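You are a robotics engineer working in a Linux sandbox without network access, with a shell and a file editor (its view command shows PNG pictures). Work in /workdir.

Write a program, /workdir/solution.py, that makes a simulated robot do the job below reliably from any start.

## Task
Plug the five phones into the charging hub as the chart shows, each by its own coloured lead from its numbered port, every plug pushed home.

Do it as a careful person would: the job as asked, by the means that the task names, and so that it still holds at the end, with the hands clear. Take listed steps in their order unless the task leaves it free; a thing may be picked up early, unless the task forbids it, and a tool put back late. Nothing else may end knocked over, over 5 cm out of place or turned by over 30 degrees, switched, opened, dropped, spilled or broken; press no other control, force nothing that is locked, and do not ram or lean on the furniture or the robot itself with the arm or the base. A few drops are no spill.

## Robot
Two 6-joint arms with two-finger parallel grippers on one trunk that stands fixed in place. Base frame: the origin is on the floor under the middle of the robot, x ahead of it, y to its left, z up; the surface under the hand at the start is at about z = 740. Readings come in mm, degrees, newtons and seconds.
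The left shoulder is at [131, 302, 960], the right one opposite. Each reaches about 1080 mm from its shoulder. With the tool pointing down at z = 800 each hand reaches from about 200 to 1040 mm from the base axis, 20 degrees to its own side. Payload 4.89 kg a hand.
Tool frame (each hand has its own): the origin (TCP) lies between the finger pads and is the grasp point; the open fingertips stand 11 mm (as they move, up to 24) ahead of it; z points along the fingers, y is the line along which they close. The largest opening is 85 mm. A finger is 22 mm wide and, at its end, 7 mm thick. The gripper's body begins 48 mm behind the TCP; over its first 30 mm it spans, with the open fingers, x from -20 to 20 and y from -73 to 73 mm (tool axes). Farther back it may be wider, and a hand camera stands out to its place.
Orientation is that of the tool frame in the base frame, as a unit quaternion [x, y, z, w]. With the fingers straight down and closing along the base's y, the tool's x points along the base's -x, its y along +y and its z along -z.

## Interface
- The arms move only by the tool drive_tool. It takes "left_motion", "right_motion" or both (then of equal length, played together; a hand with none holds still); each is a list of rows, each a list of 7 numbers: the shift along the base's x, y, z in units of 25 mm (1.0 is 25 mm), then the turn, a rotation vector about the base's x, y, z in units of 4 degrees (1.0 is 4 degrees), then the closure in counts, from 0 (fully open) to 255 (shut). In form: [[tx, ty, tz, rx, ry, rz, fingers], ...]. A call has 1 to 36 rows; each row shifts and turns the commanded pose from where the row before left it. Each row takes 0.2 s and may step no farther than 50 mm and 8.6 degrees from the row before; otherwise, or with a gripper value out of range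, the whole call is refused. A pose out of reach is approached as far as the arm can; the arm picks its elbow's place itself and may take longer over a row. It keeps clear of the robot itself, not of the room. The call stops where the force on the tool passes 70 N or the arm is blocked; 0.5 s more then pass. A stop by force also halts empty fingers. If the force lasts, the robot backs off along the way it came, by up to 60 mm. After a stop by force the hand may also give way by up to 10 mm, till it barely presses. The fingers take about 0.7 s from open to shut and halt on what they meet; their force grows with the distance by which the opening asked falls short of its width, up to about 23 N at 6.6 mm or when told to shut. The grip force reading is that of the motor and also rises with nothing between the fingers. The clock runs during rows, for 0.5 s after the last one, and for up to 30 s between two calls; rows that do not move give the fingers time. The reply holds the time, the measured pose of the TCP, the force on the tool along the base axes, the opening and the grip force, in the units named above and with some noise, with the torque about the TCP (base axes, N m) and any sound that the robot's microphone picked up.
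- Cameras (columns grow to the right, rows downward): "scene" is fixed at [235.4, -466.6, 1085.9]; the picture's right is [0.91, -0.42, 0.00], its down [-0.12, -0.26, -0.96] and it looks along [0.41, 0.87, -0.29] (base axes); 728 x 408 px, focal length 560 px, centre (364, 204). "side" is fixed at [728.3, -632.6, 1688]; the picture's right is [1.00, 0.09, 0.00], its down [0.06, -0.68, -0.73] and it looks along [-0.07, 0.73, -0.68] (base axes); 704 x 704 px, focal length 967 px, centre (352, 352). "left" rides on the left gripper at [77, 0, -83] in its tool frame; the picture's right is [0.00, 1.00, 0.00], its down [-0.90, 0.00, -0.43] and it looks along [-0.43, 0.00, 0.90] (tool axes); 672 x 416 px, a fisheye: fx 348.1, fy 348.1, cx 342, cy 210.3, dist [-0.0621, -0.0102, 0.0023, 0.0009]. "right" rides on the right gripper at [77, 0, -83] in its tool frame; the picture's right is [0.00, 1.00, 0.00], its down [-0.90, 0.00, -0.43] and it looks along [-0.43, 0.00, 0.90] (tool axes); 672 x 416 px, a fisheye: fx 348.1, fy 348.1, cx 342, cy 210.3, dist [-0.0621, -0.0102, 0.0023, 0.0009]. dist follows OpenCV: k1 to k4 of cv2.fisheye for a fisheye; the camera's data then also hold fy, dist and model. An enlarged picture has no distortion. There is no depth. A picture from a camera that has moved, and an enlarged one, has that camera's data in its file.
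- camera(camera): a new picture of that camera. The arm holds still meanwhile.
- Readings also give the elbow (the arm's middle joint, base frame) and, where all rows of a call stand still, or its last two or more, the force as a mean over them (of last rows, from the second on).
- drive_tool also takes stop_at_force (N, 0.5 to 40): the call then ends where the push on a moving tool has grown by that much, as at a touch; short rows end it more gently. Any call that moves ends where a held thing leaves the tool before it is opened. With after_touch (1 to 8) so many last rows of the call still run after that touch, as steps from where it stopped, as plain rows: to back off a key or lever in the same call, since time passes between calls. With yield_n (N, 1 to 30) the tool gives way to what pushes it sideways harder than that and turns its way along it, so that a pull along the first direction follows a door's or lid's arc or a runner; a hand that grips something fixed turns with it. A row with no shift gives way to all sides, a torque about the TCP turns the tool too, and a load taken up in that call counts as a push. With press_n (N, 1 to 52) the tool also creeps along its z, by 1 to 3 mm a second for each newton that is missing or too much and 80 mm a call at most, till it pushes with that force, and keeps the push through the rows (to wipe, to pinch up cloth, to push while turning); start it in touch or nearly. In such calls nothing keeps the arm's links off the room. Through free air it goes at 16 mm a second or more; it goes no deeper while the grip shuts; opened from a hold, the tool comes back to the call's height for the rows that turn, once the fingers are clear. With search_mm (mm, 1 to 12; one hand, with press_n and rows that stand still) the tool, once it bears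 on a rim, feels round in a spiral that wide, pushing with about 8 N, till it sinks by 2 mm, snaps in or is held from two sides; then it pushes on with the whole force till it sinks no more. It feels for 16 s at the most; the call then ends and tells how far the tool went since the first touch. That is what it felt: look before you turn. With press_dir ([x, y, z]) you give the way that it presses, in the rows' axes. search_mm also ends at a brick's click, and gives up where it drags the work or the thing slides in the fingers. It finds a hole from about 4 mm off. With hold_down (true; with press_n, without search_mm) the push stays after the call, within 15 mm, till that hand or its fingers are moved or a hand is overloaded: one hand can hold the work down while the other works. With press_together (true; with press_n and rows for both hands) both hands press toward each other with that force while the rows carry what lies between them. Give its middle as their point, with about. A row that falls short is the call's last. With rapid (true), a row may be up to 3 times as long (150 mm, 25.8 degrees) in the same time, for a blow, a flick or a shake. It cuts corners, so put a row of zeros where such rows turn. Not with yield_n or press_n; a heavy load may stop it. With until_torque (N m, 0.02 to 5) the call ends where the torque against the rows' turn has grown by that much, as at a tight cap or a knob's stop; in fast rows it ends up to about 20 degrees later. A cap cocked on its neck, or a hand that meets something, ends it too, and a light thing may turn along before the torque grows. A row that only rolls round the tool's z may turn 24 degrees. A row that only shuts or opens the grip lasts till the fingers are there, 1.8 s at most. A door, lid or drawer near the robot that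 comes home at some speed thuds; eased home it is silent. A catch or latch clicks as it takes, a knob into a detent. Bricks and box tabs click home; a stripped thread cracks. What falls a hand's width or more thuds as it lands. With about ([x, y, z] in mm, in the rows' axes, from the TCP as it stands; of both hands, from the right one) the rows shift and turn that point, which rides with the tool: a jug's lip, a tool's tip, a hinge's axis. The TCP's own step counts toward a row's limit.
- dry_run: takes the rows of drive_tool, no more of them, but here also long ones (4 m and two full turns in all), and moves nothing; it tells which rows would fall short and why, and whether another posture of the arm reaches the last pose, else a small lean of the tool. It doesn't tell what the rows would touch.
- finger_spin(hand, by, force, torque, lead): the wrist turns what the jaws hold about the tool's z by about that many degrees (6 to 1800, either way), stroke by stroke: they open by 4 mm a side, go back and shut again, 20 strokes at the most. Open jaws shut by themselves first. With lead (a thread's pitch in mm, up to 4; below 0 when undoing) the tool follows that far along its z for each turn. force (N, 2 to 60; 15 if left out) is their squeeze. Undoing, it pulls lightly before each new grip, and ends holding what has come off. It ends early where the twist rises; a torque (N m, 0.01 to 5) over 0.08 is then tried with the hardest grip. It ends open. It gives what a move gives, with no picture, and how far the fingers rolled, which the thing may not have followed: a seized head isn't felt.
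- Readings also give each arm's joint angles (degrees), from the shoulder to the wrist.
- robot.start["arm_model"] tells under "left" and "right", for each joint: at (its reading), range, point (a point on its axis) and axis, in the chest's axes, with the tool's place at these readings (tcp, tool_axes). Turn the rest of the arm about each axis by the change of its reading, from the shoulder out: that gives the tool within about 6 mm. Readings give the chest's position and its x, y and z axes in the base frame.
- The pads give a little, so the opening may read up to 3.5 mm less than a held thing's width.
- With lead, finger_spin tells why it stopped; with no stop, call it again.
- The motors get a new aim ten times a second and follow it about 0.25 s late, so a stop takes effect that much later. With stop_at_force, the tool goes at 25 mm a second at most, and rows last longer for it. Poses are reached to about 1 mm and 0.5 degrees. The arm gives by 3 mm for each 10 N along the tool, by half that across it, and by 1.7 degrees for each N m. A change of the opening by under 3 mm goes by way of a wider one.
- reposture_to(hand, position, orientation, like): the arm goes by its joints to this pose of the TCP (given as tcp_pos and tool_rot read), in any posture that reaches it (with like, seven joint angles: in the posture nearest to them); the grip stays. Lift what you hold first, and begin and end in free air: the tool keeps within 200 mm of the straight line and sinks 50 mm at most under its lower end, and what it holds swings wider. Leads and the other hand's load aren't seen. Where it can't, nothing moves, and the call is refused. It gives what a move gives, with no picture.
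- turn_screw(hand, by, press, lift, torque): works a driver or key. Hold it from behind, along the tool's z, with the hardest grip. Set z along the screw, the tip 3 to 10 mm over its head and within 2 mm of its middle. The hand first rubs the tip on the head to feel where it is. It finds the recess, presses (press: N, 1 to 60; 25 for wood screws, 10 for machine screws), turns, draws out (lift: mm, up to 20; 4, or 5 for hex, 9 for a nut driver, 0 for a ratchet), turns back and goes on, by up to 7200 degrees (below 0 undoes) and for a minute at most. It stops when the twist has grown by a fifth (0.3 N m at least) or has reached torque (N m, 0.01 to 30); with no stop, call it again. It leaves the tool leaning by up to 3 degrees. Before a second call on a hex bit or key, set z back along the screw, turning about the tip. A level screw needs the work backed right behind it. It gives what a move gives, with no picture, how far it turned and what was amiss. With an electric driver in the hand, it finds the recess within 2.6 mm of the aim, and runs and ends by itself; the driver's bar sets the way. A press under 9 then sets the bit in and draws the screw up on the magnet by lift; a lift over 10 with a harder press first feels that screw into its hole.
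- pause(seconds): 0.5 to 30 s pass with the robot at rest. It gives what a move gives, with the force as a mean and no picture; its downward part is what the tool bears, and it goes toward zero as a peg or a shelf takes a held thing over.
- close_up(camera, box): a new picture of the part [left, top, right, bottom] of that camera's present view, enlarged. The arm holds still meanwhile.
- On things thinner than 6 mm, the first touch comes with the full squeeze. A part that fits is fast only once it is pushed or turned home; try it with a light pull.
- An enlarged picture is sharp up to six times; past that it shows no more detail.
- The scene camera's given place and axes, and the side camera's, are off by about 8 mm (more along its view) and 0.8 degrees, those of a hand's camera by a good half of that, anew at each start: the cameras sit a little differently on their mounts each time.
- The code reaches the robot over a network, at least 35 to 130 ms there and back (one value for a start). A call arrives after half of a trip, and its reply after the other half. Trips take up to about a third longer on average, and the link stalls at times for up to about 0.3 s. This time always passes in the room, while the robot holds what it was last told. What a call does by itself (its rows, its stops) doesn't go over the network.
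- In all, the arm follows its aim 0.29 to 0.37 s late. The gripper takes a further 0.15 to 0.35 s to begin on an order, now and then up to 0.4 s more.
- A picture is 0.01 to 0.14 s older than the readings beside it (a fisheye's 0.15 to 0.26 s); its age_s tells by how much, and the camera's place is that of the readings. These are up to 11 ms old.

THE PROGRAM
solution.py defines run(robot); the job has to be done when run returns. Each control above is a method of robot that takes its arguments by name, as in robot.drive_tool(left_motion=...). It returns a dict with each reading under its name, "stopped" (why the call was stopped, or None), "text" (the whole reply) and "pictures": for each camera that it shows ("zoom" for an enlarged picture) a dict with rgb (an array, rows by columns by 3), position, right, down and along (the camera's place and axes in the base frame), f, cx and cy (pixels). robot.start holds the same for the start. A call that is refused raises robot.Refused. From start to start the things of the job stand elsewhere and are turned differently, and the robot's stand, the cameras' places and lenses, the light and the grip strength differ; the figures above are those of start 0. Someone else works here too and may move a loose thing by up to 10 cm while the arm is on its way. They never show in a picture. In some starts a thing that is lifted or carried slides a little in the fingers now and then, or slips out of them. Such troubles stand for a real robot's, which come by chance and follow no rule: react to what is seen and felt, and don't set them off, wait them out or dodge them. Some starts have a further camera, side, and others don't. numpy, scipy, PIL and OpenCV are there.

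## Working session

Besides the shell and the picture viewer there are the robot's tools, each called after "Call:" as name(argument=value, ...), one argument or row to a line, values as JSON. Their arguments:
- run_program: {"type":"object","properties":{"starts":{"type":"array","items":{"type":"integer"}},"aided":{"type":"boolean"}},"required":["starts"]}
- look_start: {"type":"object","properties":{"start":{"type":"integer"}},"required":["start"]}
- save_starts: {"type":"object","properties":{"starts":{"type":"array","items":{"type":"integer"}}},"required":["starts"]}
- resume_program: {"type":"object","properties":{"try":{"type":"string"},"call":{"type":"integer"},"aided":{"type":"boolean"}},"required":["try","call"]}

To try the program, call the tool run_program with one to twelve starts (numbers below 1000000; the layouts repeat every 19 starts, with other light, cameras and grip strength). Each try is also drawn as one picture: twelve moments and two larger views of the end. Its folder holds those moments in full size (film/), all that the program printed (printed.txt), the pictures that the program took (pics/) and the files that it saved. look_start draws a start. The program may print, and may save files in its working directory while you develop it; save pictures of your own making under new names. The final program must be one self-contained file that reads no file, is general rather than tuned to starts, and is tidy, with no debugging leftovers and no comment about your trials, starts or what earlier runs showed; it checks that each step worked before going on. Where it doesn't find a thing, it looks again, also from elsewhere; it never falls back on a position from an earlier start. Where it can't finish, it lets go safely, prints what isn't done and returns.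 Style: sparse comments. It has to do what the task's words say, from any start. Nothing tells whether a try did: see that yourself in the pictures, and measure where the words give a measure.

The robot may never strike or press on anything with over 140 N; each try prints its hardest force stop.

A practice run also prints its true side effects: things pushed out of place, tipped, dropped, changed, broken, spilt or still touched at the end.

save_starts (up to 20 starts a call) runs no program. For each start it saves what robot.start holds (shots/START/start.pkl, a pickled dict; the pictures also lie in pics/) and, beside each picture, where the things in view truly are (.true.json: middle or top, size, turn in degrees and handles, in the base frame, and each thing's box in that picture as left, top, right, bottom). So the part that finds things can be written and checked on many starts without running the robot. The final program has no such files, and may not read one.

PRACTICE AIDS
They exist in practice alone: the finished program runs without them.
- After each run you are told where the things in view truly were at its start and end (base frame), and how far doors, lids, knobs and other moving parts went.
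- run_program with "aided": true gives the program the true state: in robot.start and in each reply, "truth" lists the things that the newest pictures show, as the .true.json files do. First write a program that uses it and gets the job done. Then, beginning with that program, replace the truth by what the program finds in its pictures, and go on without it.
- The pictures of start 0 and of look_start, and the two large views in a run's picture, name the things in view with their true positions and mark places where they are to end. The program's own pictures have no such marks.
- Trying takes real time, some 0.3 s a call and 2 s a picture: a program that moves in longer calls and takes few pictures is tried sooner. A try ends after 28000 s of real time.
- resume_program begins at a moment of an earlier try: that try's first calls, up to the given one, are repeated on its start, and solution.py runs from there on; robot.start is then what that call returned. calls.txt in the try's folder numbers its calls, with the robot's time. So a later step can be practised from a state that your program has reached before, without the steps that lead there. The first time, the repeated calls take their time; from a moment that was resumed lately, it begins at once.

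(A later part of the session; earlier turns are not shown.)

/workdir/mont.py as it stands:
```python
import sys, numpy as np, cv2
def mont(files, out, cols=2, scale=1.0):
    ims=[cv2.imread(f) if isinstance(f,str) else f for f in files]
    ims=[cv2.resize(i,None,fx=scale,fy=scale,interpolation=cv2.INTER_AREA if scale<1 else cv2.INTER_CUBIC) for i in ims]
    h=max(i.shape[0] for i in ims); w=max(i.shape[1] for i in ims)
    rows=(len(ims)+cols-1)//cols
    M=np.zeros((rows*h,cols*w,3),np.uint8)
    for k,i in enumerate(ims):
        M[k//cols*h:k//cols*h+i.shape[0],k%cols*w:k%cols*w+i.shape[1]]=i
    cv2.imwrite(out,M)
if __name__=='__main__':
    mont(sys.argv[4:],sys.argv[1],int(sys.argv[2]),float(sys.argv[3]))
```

View /workdir/v/a.png

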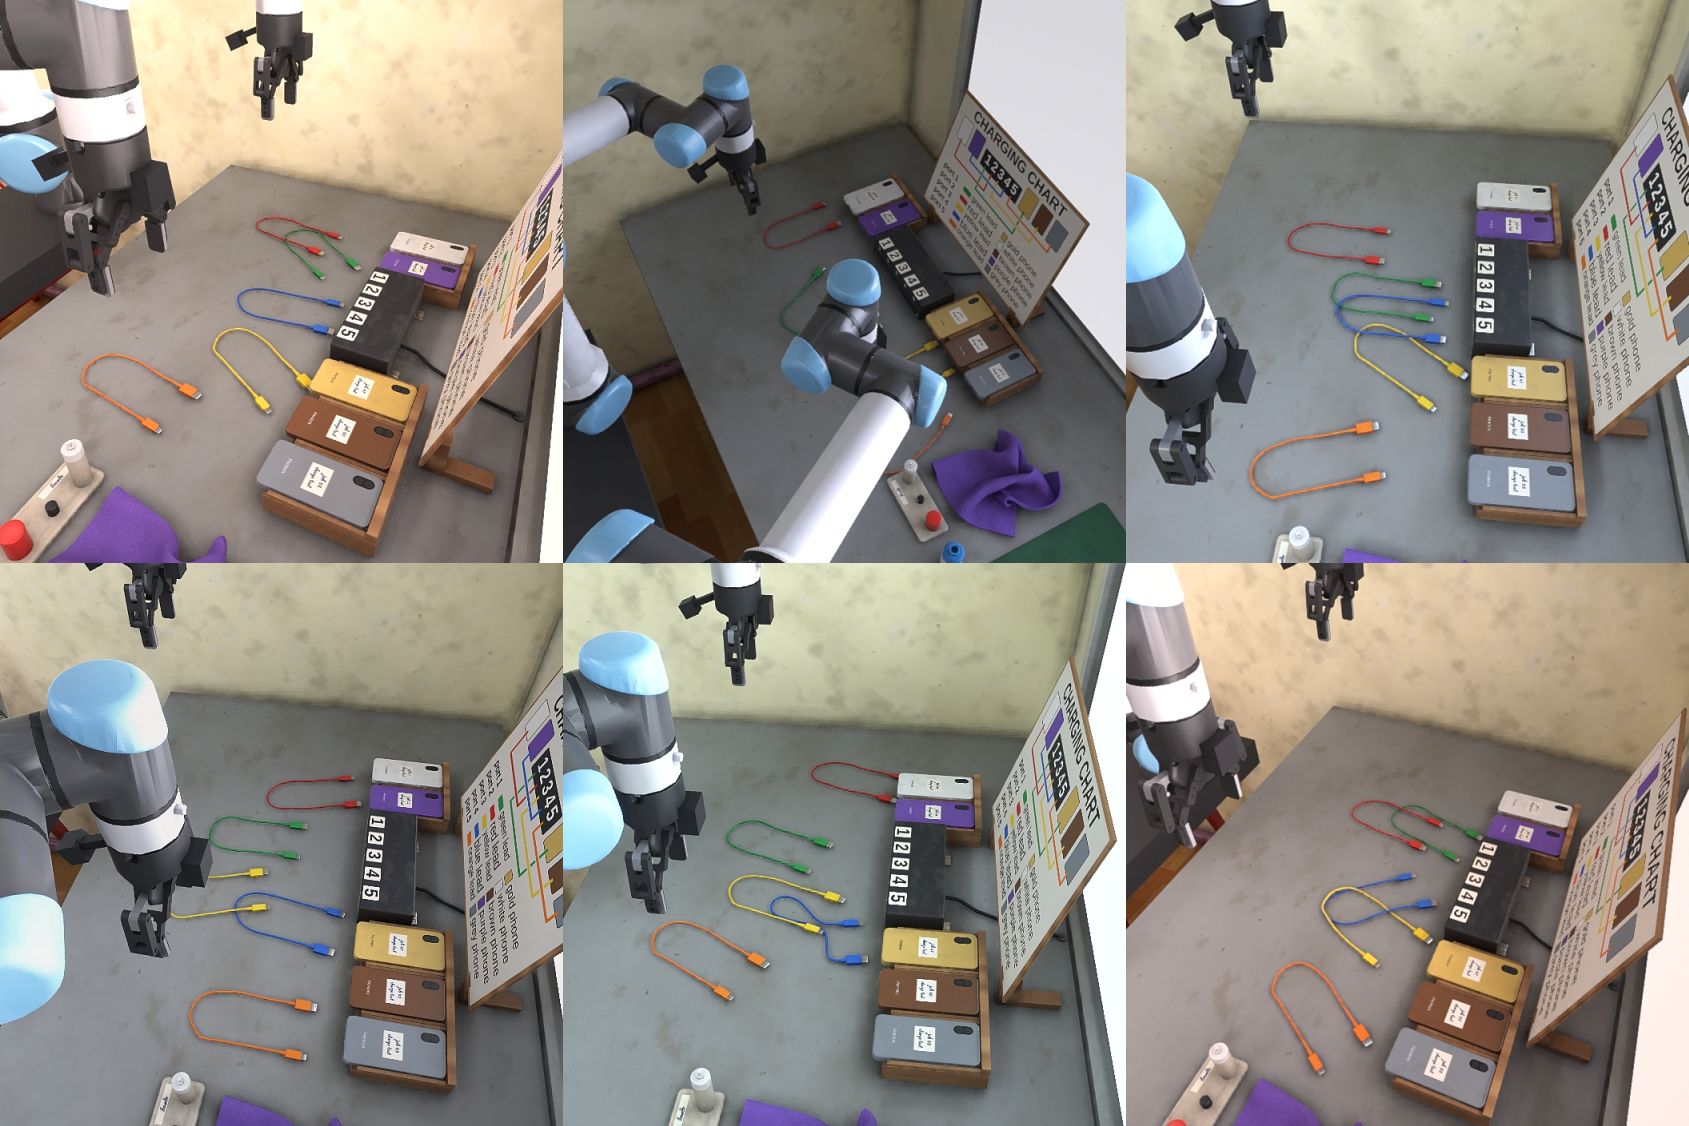

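View /workdir/v/b.png

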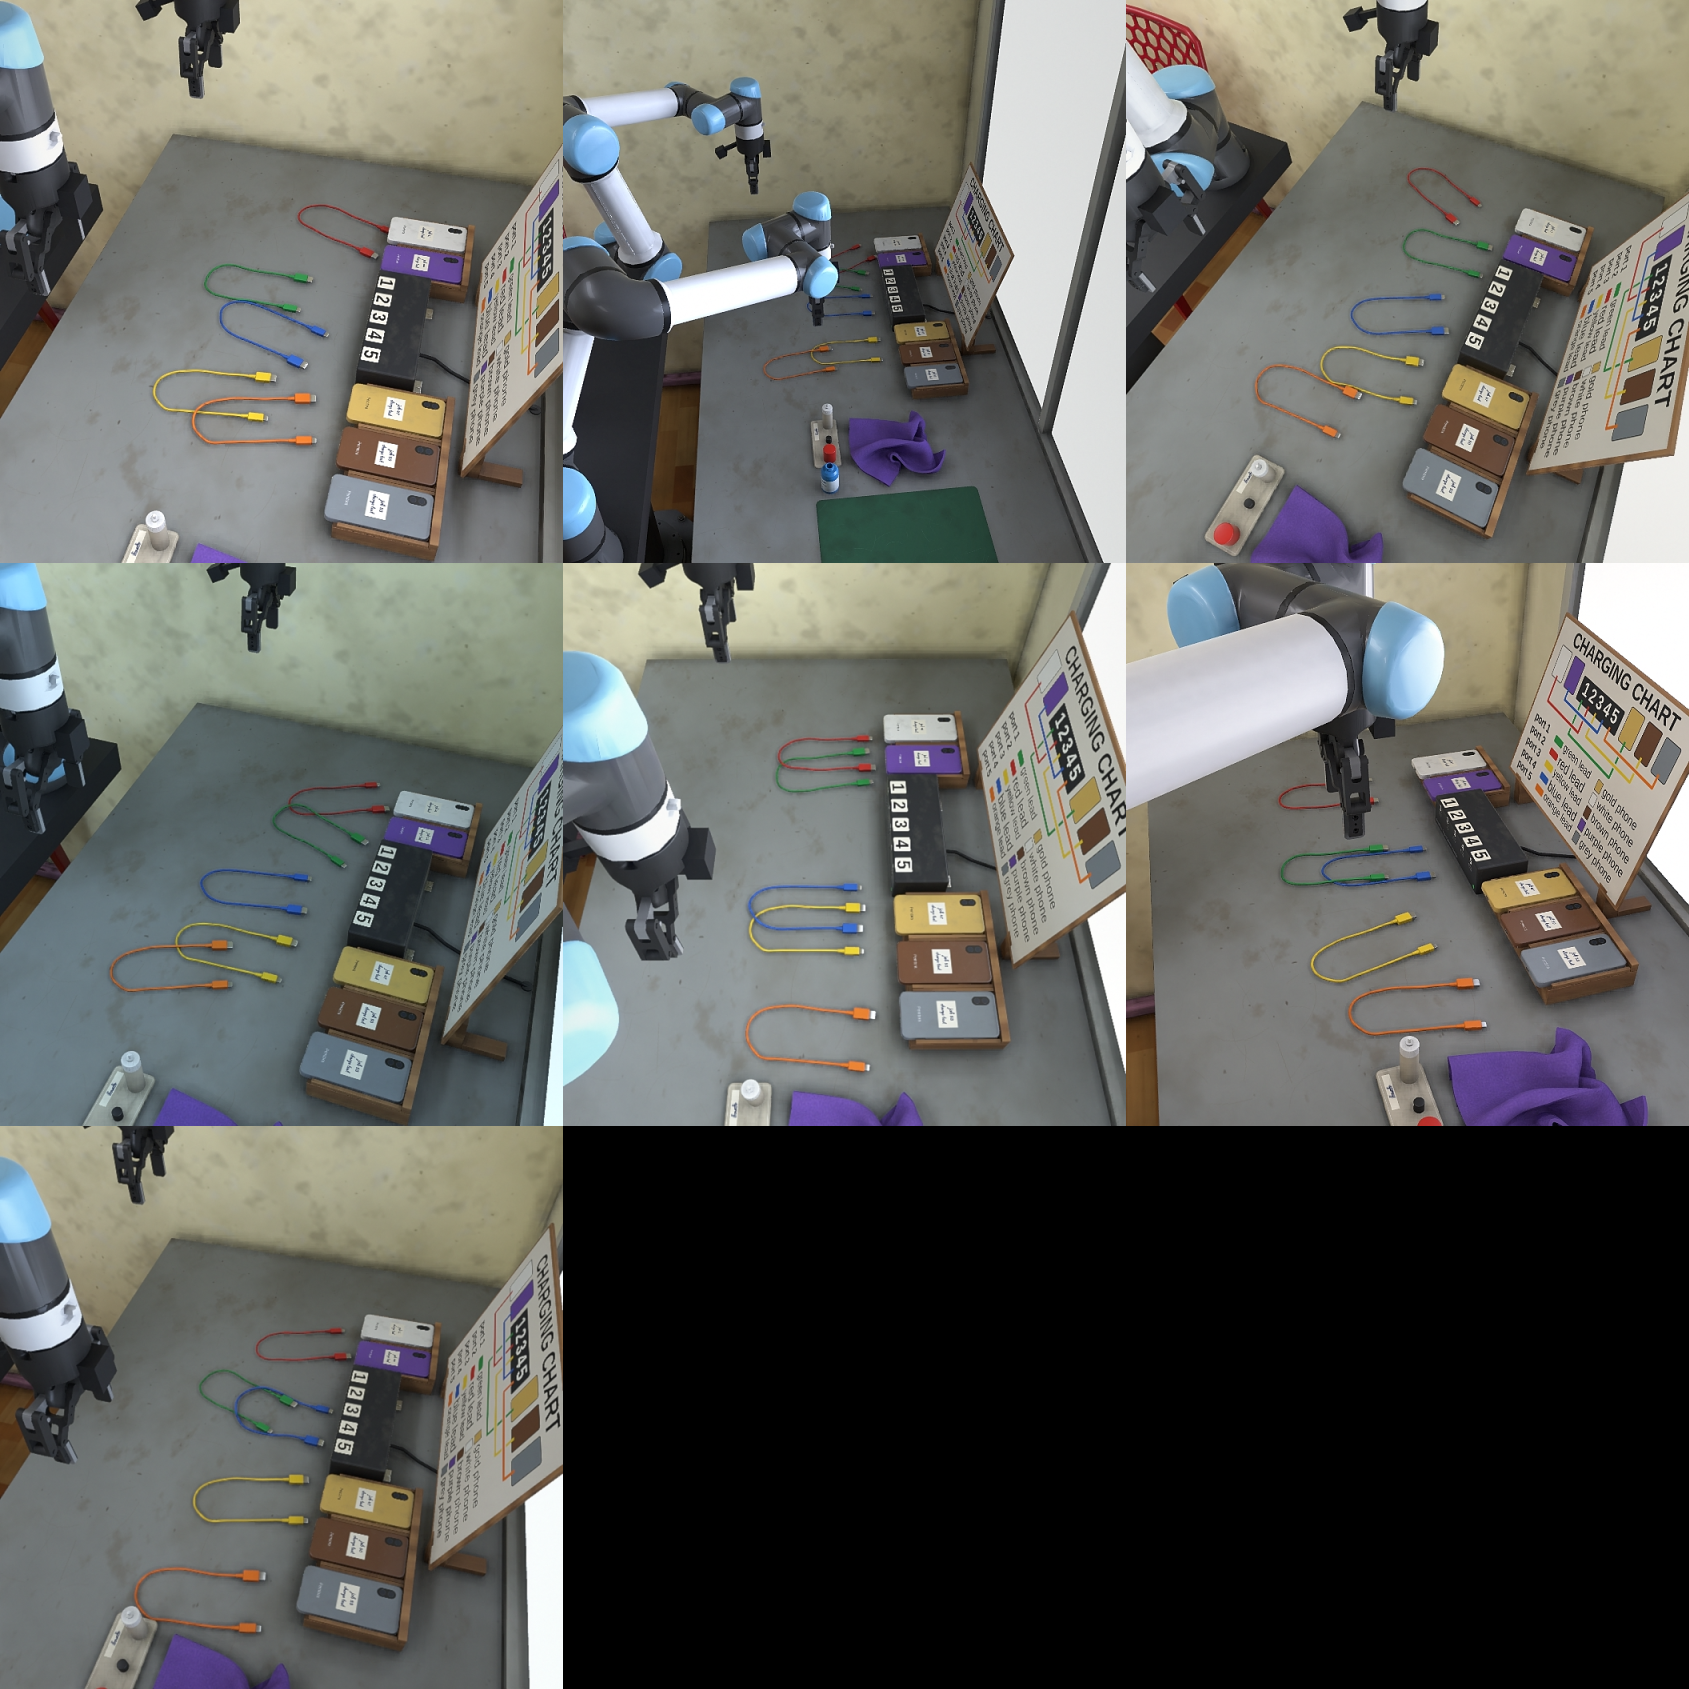

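View /workdir/v/c.png

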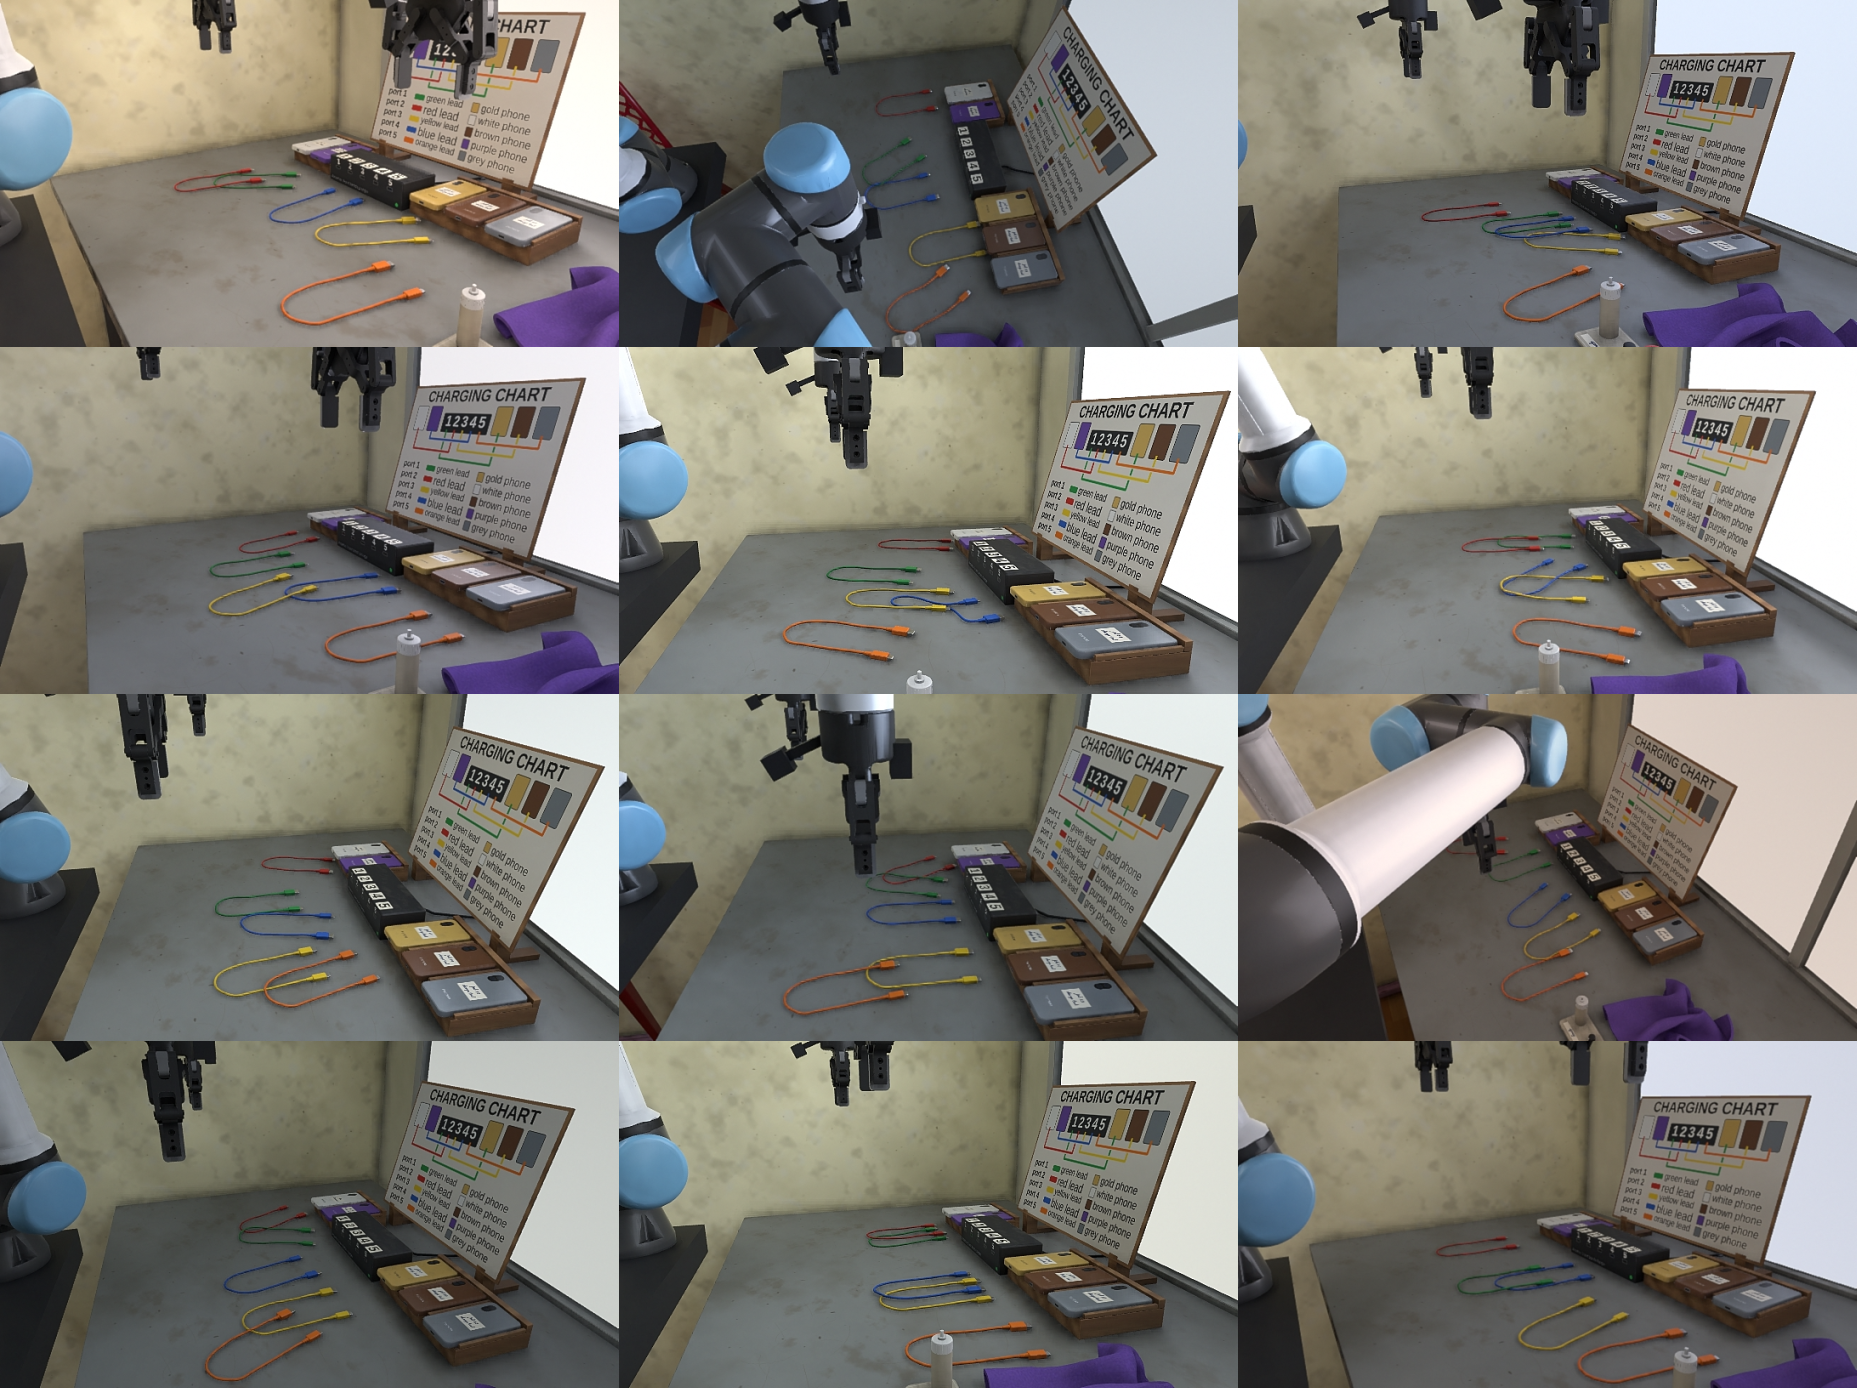

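```bash
cd /workdir; cat > base.py <<'E'
import math
import numpy as np
import cv2
from scipy.spatial.transform import Rotation as Rot

DOWN = np.array([[-1., 0, 0], [0, 1, 0], [0, 0, -1]])

def attitude(yaw=0., pitch=0.):
    return Rot.from_euler('z', yaw, degrees=True).as_matrix() @ Rot.from_euler('y', -pitch, degrees=True).as_matrix() @ DOWN

class Arm:
    def __init__(s, robot, hand):
        s.robot, s.hand = robot, hand
        s.grip = 0
        s.read(robot.start)
    def read(s, r):
        s.r = r
        s.p = np.array(r[s.hand + '_tcp_pos'], float)
        s.R = Rot.from_quat(r[s.hand + '_tool_rot']).as_matrix()
        s.F = np.array(r[s.hand + '_wrist_force'], float)
        s.w = r[s.hand + '_width']
        return r
    def rows(s, p, R, grip, step=40., turn=8.):
        d = np.asarray(p, float) - s.p
        w = Rot.from_matrix(R @ s.R.T).as_rotvec(degrees=True)
        n = max(1, math.ceil(np.linalg.norm(d) / step), math.ceil(np.linalg.norm(w) / turn))
        return [list(d / n / 25) + list(w / n / 4) + [grip]] * n
    def go(s, p, R=None, grip=None, step=40., still=0, **kw):
        R = s.R if R is None else R
        if grip is not None: s.grip = grip
        rows = s.rows(p, R, s.grip, step) + [[0] * 6 + [s.grip]] * still
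        return s.read(s.robot.drive_tool(**{s.hand + '_motion': rows}, **kw))
E
cat base.py > solution.py; cat >> solution.py <<'E'

def run(robot):
    L, Rr = Arm(robot, 'left'), Arm(robot, 'right')
    r = Rr.go([450, -150, 1030], attitude())
    print(r['text'], list(r['pictures']))
    r = L.go([600, 330, 900], attitude(0, 25))
    print(r['text'], list(r['pictures']))
    r = robot.camera(camera='left')
    print(r['text'])
    r = L.go([660, 370, 810], attitude(0, 45))
    print(r['text'])
    robot.camera(camera='left')
    r = robot.close_up(camera='left', box=[230, 120, 454, 260])
    print(r['text'], {k: (v.shape if k == 'rgb' else v) for k, v in r['pictures']['zoom'].items()})
    r = robot.close_up(camera='left', box=[290, 160, 402, 230])
    print({k: (v.shape if k == 'rgb' else v) for k, v in r['pictures']['zoom'].items()})
    r = L.go([660, 170, 810], attitude(0, 45))
    robot.camera(camera='left')
    robot.close_up(camera='left', box=[230, 120, 454, 260])
    r = L.go([650, 300, 780], attitude(0, 0))
    robot.camera(camera='left')
    robot.close_up(camera='left', box=[200, 120, 484, 320])
    print(r['text'])
    L.go([600, 300, 950], attitude(0, 0))
    L.go([650, 330, 1000], attitude(0, 60))
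    robot.camera(camera='left')
E
```

```text
(no output)
```

Call:
run_program(
  starts=[0],
)

```text
start 0: the program ran to its end; ended at 14 s after 16 calls; force stops 0; side effects: none; picture: runs/002_start0/film.png
truly, at the start (base frame, mm): red charging lead middle [545.0, 560.0, 742.0]; wide red plug middle [648.0, 531.0, 744.0], turned -85.0 degrees; narrow red plug middle [640.0, 606.0, 744.0], turned -85.0 degrees; green charging lead middle [531.0, 329.0, 742.0]; wide green plug middle [627.0, 375.0, 744.0], turned -86.0 degrees; narrow green plug middle [634.0, 299.0, 744.0], turned -86.0 degrees; blue charging lead middle [554.0, 290.0, 743.0]; wide blue plug middle [656.0, 259.0, 744.0], turned -86.0 degrees; narrow blue plug middle [650.0, 335.0, 744.0], turned -86.0 degrees; yellow charging lead middle [450.0, 245.0, 744.0]; wide yellow plug middle [535.0, 303.0, 745.0], turned -78.0 degrees; narrow yellow plug middle [558.0, 235.0, 744.0], turned -78.0 degrees; orange charging lead middle [547.0, -23.0, 742.0]; wide orange plug middle [619.0, 39.0, 744.0], turned -56.0 degrees; narrow orange plug middle [660.0, -25.0, 744.0], turned -56.0 degrees; spray pump middle [520.0, -80.0, 784.0], turned -90.0 degrees
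truly, at the end (base frame, mm): red charging lead middle [545.0, 560.0, 742.0]; wide red plug middle [648.0, 531.0, 744.0], turned -85.0 degrees; narrow red plug middle [640.0, 606.0, 744.0], turned -85.0 degrees; green charging lead middle [531.0, 329.0, 742.0]; wide green plug middle [627.0, 375.0, 744.0], turned -86.0 degrees; narrow green plug middle [634.0, 299.0, 744.0], turned -86.0 degrees; blue charging lead middle [554.0, 290.0, 743.0]; wide blue plug middle [656.0, 259.0, 744.0], turned -86.0 degrees; narrow blue plug middle [650.0, 335.0, 744.0], turned -86.0 degrees; yellow charging lead middle [450.0, 245.0, 744.0]; wide yellow plug middle [535.0, 303.0, 745.0], turned -78.0 degrees; narrow yellow plug middle [558.0, 235.0, 744.0], turned -78.0 degrees; orange charging lead middle [547.0, -23.0, 742.0]; wide orange plug middle [619.0, 39.0, 744.0], turned -56.0 degrees; narrow orange plug middle [660.0, -25.0, 744.0], turned -56.0 degrees; spray pump middle [520.0, -80.0, 784.0], turned -90.0 degrees
.0, 0.0, 0.001]
right_wrist_force: [0.2, -0.6, -0.7]
right_torque: [0.0, 0.01, 0.02]
right_width: 85.3
right_grasp_force: 0.1
right_joint angles: [18.5, -2.4, 0.0, 109.3, 106.9, 90.0, 18.5]
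right_elbow: [40.8, -420.2, 1383.3]
left joints allow a turn about the tool's z of: [170.0, -180.0]
chest position: [-0.2, -0.1, 959.9]
chest axes: [[1.0, -0.0001, 0.0001], [0.0001, 1.0, 0.0], [-0.0001, 0.0, 1.0]] []
taken
time_s: 5.6
left_tcp_pos: [660.6, 370.9, 809.2]
left_tool_rot: [0.0, 0.924, -0.001, 0.382]
left_wrist_force: [0.5, -0.5, 0.0]
left_torque: [-0.01, 0.01, -0.01]
left_width: 85.2
left_grasp_force: 0.1
left_joint angles: [-11.6, 38.0, 0.0, 130.6, 212.8, 81.7, -8.2]
left_elbow: [318.2, 465.2, 1299.5]
right_tcp_pos: [451.3, -147.4, 1029.0]
right_tool_rot: [0.0, 1.0, 0.0, 0.001]
right_wrist_force: [0.0, -0.4, 0.2]
right_torque: [-0.01, 0.03, -0.03]
right_width: 85.3
right_grasp_force: 0.0
right_joint angles: [18.5, -2.4, 0.0, 109.3, 106.9, 90.0, 18.5]
right_elbow: [40.8, -420.2, 1383.3]
left joints allow a turn about the tool's z of: [160.0, -180.0]
chest position: [0.0, 0.1, 959.9]
chest axes: [[1.0, 0.0, -0.0001], [0.0, 1.0, -0.0002], [0.0001, 0.0002, 1.0]]
2.79 times; it has an f, cx and cy of its own {'position': array([547.4, 370.8, 813.5]), 'right': array([ 2.0e-04,  1.0e+00, -1.2e-03]), 'down': array([0.334 , 0.0011, 0.9426]), 'along': array([ 9.426e-01, -6.000e-04, -3.340e-01]), 'f': 971.7, 'cx': 335.8, 'cy': 398.4, 'age_s': 0.205, 'rgb': (672, 672, 3)}
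{'position': array([547.5, 370.8, 813.5]), 'right': array([ 2.0e-04,  1.0e+00, -1.2e-03]), 'down': array([0.3336, 0.0012, 0.9428]), 'along': array([ 9.428e-01, -6.000e-04, -3.336e-01]), 'f': 2049.2, 'cx': 311.1, 'cy': 428.3, 'age_s': 0.208, 'rgb': (672, 672, 3)}
time_s: 9.8
left_tcp_pos: [649.8, 300.3, 777.9]
left_tool_rot: [0.001, 1.0, 0.0, 0.002]
left_wrist_force: [-0.8, 1.1, -0.5]
left_torque: [-0.02, 0.01, 0.0]
left_width: 85.2
left_grasp_force: 0.0
left_joint angles: [-1.4, 32.8, 0.0, 106.5, 139.6, 90.0, -1.5]
left_elbow: [291.2, 419.1, 1315.1]
right_tcp_pos: [451.1, -147.5, 1029.0]
right_tool_rot: [0.0, 1.0, 0.0, 0.001]
right_wrist_force: [0.5, -0.5, 0.4]
right_torque: [0.0, -0.01, -0.04]
right_width: 85.3
right_grasp_force: 0.0
right_joint angles: [18.6, -2.4, 0.0, 109.3, 106.9, 90.0, 18.5]
right_elbow: [40.8, -420.2, 1383.3]
left joints allow a turn about the tool's z of: [170.0, -170.0]
chest position: [0.0, -0.0, 959.9]
chest axes: [[1.0, 0.0, -0.0001], [0.0, 1.0, 0.0], [0.0001, 0.0, 1.0]]
```

```bash
cd /workdir; ls runs/002_start0 runs/002_start0/pics; cat runs/002_start0/calls.txt | cut -c1-200; head -20 runs/002_start0/printed.txt; cd runs/002_start0/pics; cat *zoom.json; python3 ../../../mont.py ../../../v/a.png 3 1 $(ls *.png | grep -v ^000)
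```

```text
runs/002_start0:
calls.txt
film
film.png
pics
printed.txt
solution.py

runs/002_start0/pics:
000_left.json
000_left.png
000_right.json
000_right.png
000_scene.json
000_scene.png
000_side.json
000_side.png
003_left.json
003_left.png
006_left.json
006_left.png
007_zoom.json
007_zoom.png
008_zoom.json
008_zoom.png
010_left.json
010_left.png
011_zoom.json
011_zoom.png
013_left.json
013_left.png
014_zoom.json
014_zoom.png
018_left.json
018_left.png
1 1.7 s drive_tool
2 4.2 s drive_tool
3 4.2 s camera
4 5.6 s drive_tool
5 5.7 s camera
6 5.7 s close_up
7 5.8 s close_up
8 7.7 s drive_tool
9 7.8 s camera
10 7.8 s close_up
11 9.8 s drive_tool
12 9.8 s camera
13 9.8 s close_up
14 11.6 s drive_tool
15 14.0 s drive_tool
16 14.0 s camera
time_s: 1.7
left_tcp_pos: [438.8, 491.0, 1088.0]
left_tool_rot: [0.0, 1.0, 0.0, 0.0]
left_wrist_force: [0.5, -0.7, -0.5]
left_torque: [-0.01, -0.02, 0.02]
left_width: 85.2
left_grasp_force: 0.0
left_joint angles: [-31.0, -17.6, 0.0, 112.7, 95.1, 90.0, -31.0]
left_elbow: [-48.7, 354.3, 1365.5]
right_tcp_pos: [451.0, -147.5, 1029.1]
right_tool_rot: [0.0, 1.0, 0.002, 0.002]
right_wrist_force: [0.0, 0.9, 0.7]
right_torque: [0.0, 0.0, -0.01]
right_width: 85.3
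right_grasp_force: 0.0
right_joint angles: [18.5, -2.5, 0.0, 109.4, 107.1, 89.9, 18.5]
right_elbow: [38.9, -420.2, 1383.5]
right joints allow a turn about the tool's z of: [150.0, -190.0]
chest position: [-0.1, -0.1, 959.9]
chest axes: [[1.0, -0.0001, 0.0], [0.0001, 1.0, 0.0], [0.0, 0.0, 1.0]] []
{"position": [547.4, 370.8, 813.5], "right": [0.0002, 1.0, -0.0012], "down": [0.334, 0.0011, 0.9426], "along": [0.9426, -0.0006, -0.334], "f": 971.7, "cx": 335.8, "cy": 398.4, "age_s": 0.205}{"position": [547.5, 370.8, 813.5], "right": [0.0002, 1.0, -0.0012], "down": [0.3336, 0.0012, 0.9428], "along": [0.9428, -0.0006, -0.3336], "f": 2049.2, "cx": 311.1, "cy": 428.3, "age_s": 0.208}{"position": [548.3, 166.9, 812.8], "right": [-0.0007, 1.0, -0.0003], "down": [0.3331, 0.0005, 0.9429], "along": [0.9429, 0.0005, -0.3331], "f": 971.7, "cx": 335.8, "cy": 398.4, "age_s": 0.196}{"position": [572.6, 300.3, 860.4], "right": [0.0011, 1.0, 0.0016], "down": [0.9011, -0.0017, 0.4334], "along": [0.4334, 0.001, -0.9011], "f": 733.7, "cx": 335.8, "cy": 311.3, "age_s": 0.207}
```

View /workdir/v/a.png

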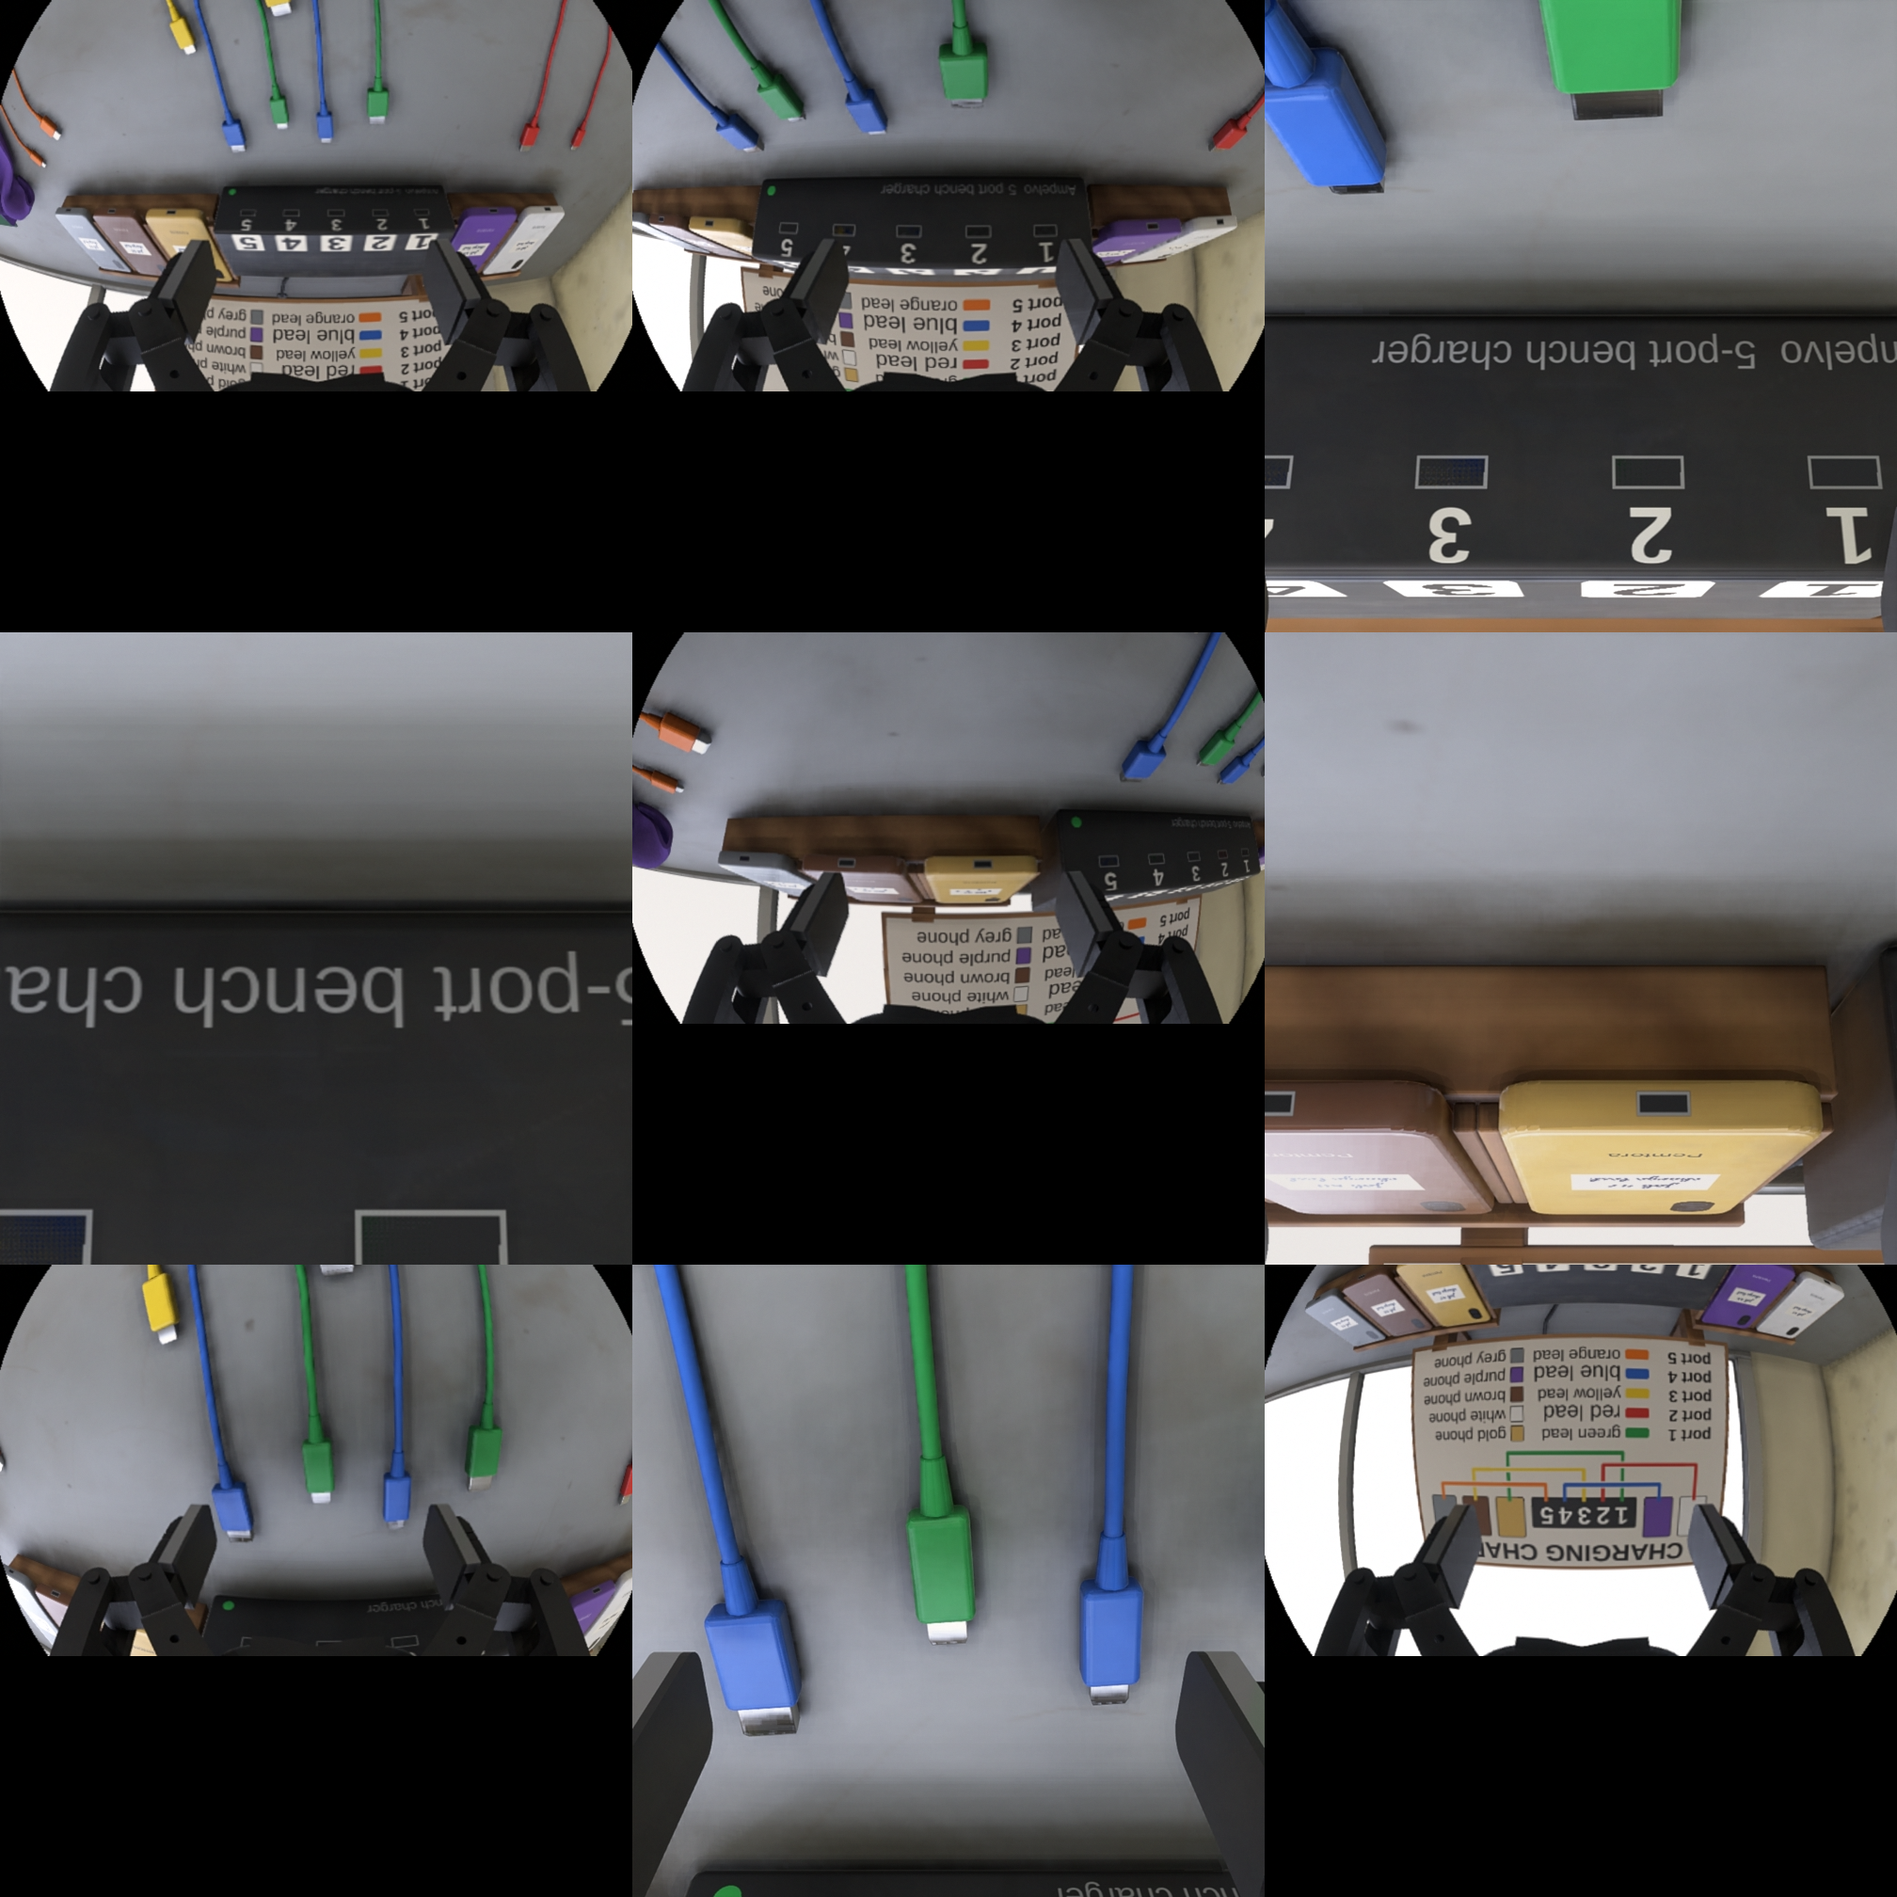

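```bash
cd /workdir; cat > geo.py <<'E'
import json, numpy as np, cv2
from scipy.spatial.transform import Rotation as Rot
class View:
    def __init__(s, pic, mount=None):
        s.rgb = pic['rgb']
        s.f, s.cx, s.cy = pic['f'], pic['cx'], pic['cy']
        s.dist = np.array(pic['dist']) if pic.get('model') == 'fisheye' else None
        s.c0 = np.array(pic['position'], float)
        s.A0 = Rot.from_matrix(np.array([pic['right'], pic['down'], pic['along']], float).T).as_matrix()
        s.set_mount(np.zeros(6) if mount is None else mount)
    def set_mount(s, m):
        s.c = s.c0 + s.A0 @ m[:3]
        s.A = s.A0 @ Rot.from_rotvec(m[3:], degrees=True).as_matrix()
    def project(s, P):
        q = (np.asarray(P, float) - s.c) @ s.A
        if s.dist is None:
            xy = q[..., :2] / np.maximum(q[..., 2:], 1e-3)
        else:
            r = np.hypot(q[..., 0], q[..., 1]) + 1e-9
            t = np.minimum(np.arctan2(r, q[..., 2]), 1.6)
            k = s.dist; t2 = t * t
            xy = q[..., :2] * (t * (1 + t2 * (k[0] + t2 * (k[1] + t2 * (k[2] + t2 * k[3])))) / r)[..., None]
        return xy * s.f + [s.cx, s.cy]
    def ray(s, uv):
        xy = (np.asarray(uv, float) - [s.cx, s.cy]) / s.f
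        if s.dist is None:
            d = np.concatenate([xy, np.ones_like(xy[..., :1])], -1)
        else:
            r = np.linalg.norm(xy, axis=-1) + 1e-9
            t = r.copy(); k = s.dist
            for _ in range(12):
                t2 = t * t
                t = r / (1 + t2 * (k[0] + t2 * (k[1] + t2 * (k[2] + t2 * k[3]))))
            d = np.concatenate([xy * (np.sin(t) / r)[..., None], np.cos(t)[..., None]], -1)
        d = d @ s.A.T
        return d / np.linalg.norm(d, axis=-1, keepdims=True)
    def on_plane(s, uv, p, n=(0, 0, 1)):
        d = s.ray(uv); n = np.array(n, float)
        return s.c + d * (((np.array(p) - s.c) @ n) / (d @ n))[..., None]
    def sample(s, P, img=None):
        uv = s.project(P).astype(np.float32)
        return cv2.remap(s.rgb if img is None else img, uv[..., 0], uv[..., 1], cv2.INTER_LINEAR)
def load(path, mount=None):
    p = json.load(open(path + '.json')); p['rgb'] = cv2.imread(path + '.png')[..., ::-1].copy()
    return View(p, mount)
def tri(vs, uvs):
    M = np.zeros((3, 3)); b = np.zeros(3)
    for v, uv in zip(vs, uvs):
        d = v.ray(uv); Q = np.eye(3) - np.outer(d, d); M += Q; b += Q @ v.c
    return np.linalg.solve(M, b)
def grid(o, a, b, na, nb):
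    return np.array(o, float) + np.arange(na)[None, :, None] * np.array(a, float) + np.arange(nb)[:, None, None] * np.array(b, float)
def save(name, rgb): cv2.imwrite(name, np.ascontiguousarray(rgb[..., ::-1]) if rgb.ndim == 3 else rgb)
E
python3 - <<'E'
from geo import *
d='runs/002_start0/pics/'
a,b,c,e=load(d+'003_left'),load(d+'006_left'),load(d+'010_left'),load(d+'018_left')
k=2016/1932
print('p5',tri([a,b,c],[np.array([253,217])*k,np.array([803-644,233])*k,np.array([1129-644,877-644])*k]))
print('p1',tri([a,b],[np.array([429,217])*k,np.array([1064-644,235])*k]))
print('p3',tri([a,b,c],[np.array([341,217])*k,np.array([925-644,235])*k,np.array([1216-644,873-644])*k]))
print('gold',tri([a,b,c],[np.array([174,217])*k,np.array([721-644,228])*k,np.array([1001-644,880-644])*k]))
print('brown',tri([a,c],[np.array([113,216])*k,np.array([862-644,879-644])*k]))
print('grey',tri([a,c],[np.array([68,215])*k,np.array([758-644,875-644])*k]))
print('purple',tri([a,b],[np.array([503,215])*k,np.array([1174-644,230])*k]))
print('white',tri([a,b],[np.array([558,214])*k,np.array([1241-644,226])*k]))
print('tile3',tri([a,e],[np.array([341,248])*k,np.array([1627-1288,1289-1288])*k]))
print('orange sw',tri([a,b,e],[np.array([376,323])*k,np.array([994-644,311])*k,np.array([1667-1288,1379-1288])*k]))
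print('red sw',tri([a,b,e],[np.array([376,377])*k,np.array([993-644,370])*k,np.array([1667-1288,1439-1288])*k]))
print('grey sw',tri([c,e],[np.array([1043-644,952-644])*k,np.array([1545-1288,1380-1288])*k]))
print('white sw',tri([c,e],[np.array([1040-644,1012-644])*k,np.array([1544-1288,1440-1288])*k]))
E
cat base.py > solution.py; cat >> solution.py <<'E'

def run(robot):
    L, Rr = Arm(robot, 'left'), Arm(robot, 'right')
    Rr.go([400, -330, 1080], attitude())
    L.go([520, 330, 1020], attitude(0, 15))
    robot.camera(camera='left')
    L.go([520, 330, 1020], attitude(0, 50))
    robot.camera(camera='left')
    for y in (520, 300, 80):
        L.go([560, y, 960], attitude(0, -10))
        robot.camera(camera='left')
E
```

```text
p5 [729.52702003 264.06164516 768.99342193]
p1 [727.27760315 423.65376139 769.88258525]
p3 [728.14636609 343.68236402 769.39371795]
gold [729.28845324 183.27120351 769.39980235]
brown [726.92726353 103.64637739 770.40046588]
grey [725.944703    24.6167415  771.46008985]
purple [728.21157892 505.19303532 768.9261233 ]
white [731.40984744 587.93682164 768.10388565]
tile3 [796.53059047 343.90421216 758.47994738]
orange sw [908.64448789 394.14565673 809.19615496]
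red sw [931.86103528 394.32559525 880.30156995]
grey sw [911.25726717 244.48965826 809.06268298]
white sw [929.22231432 244.37310491 881.91394898]
```

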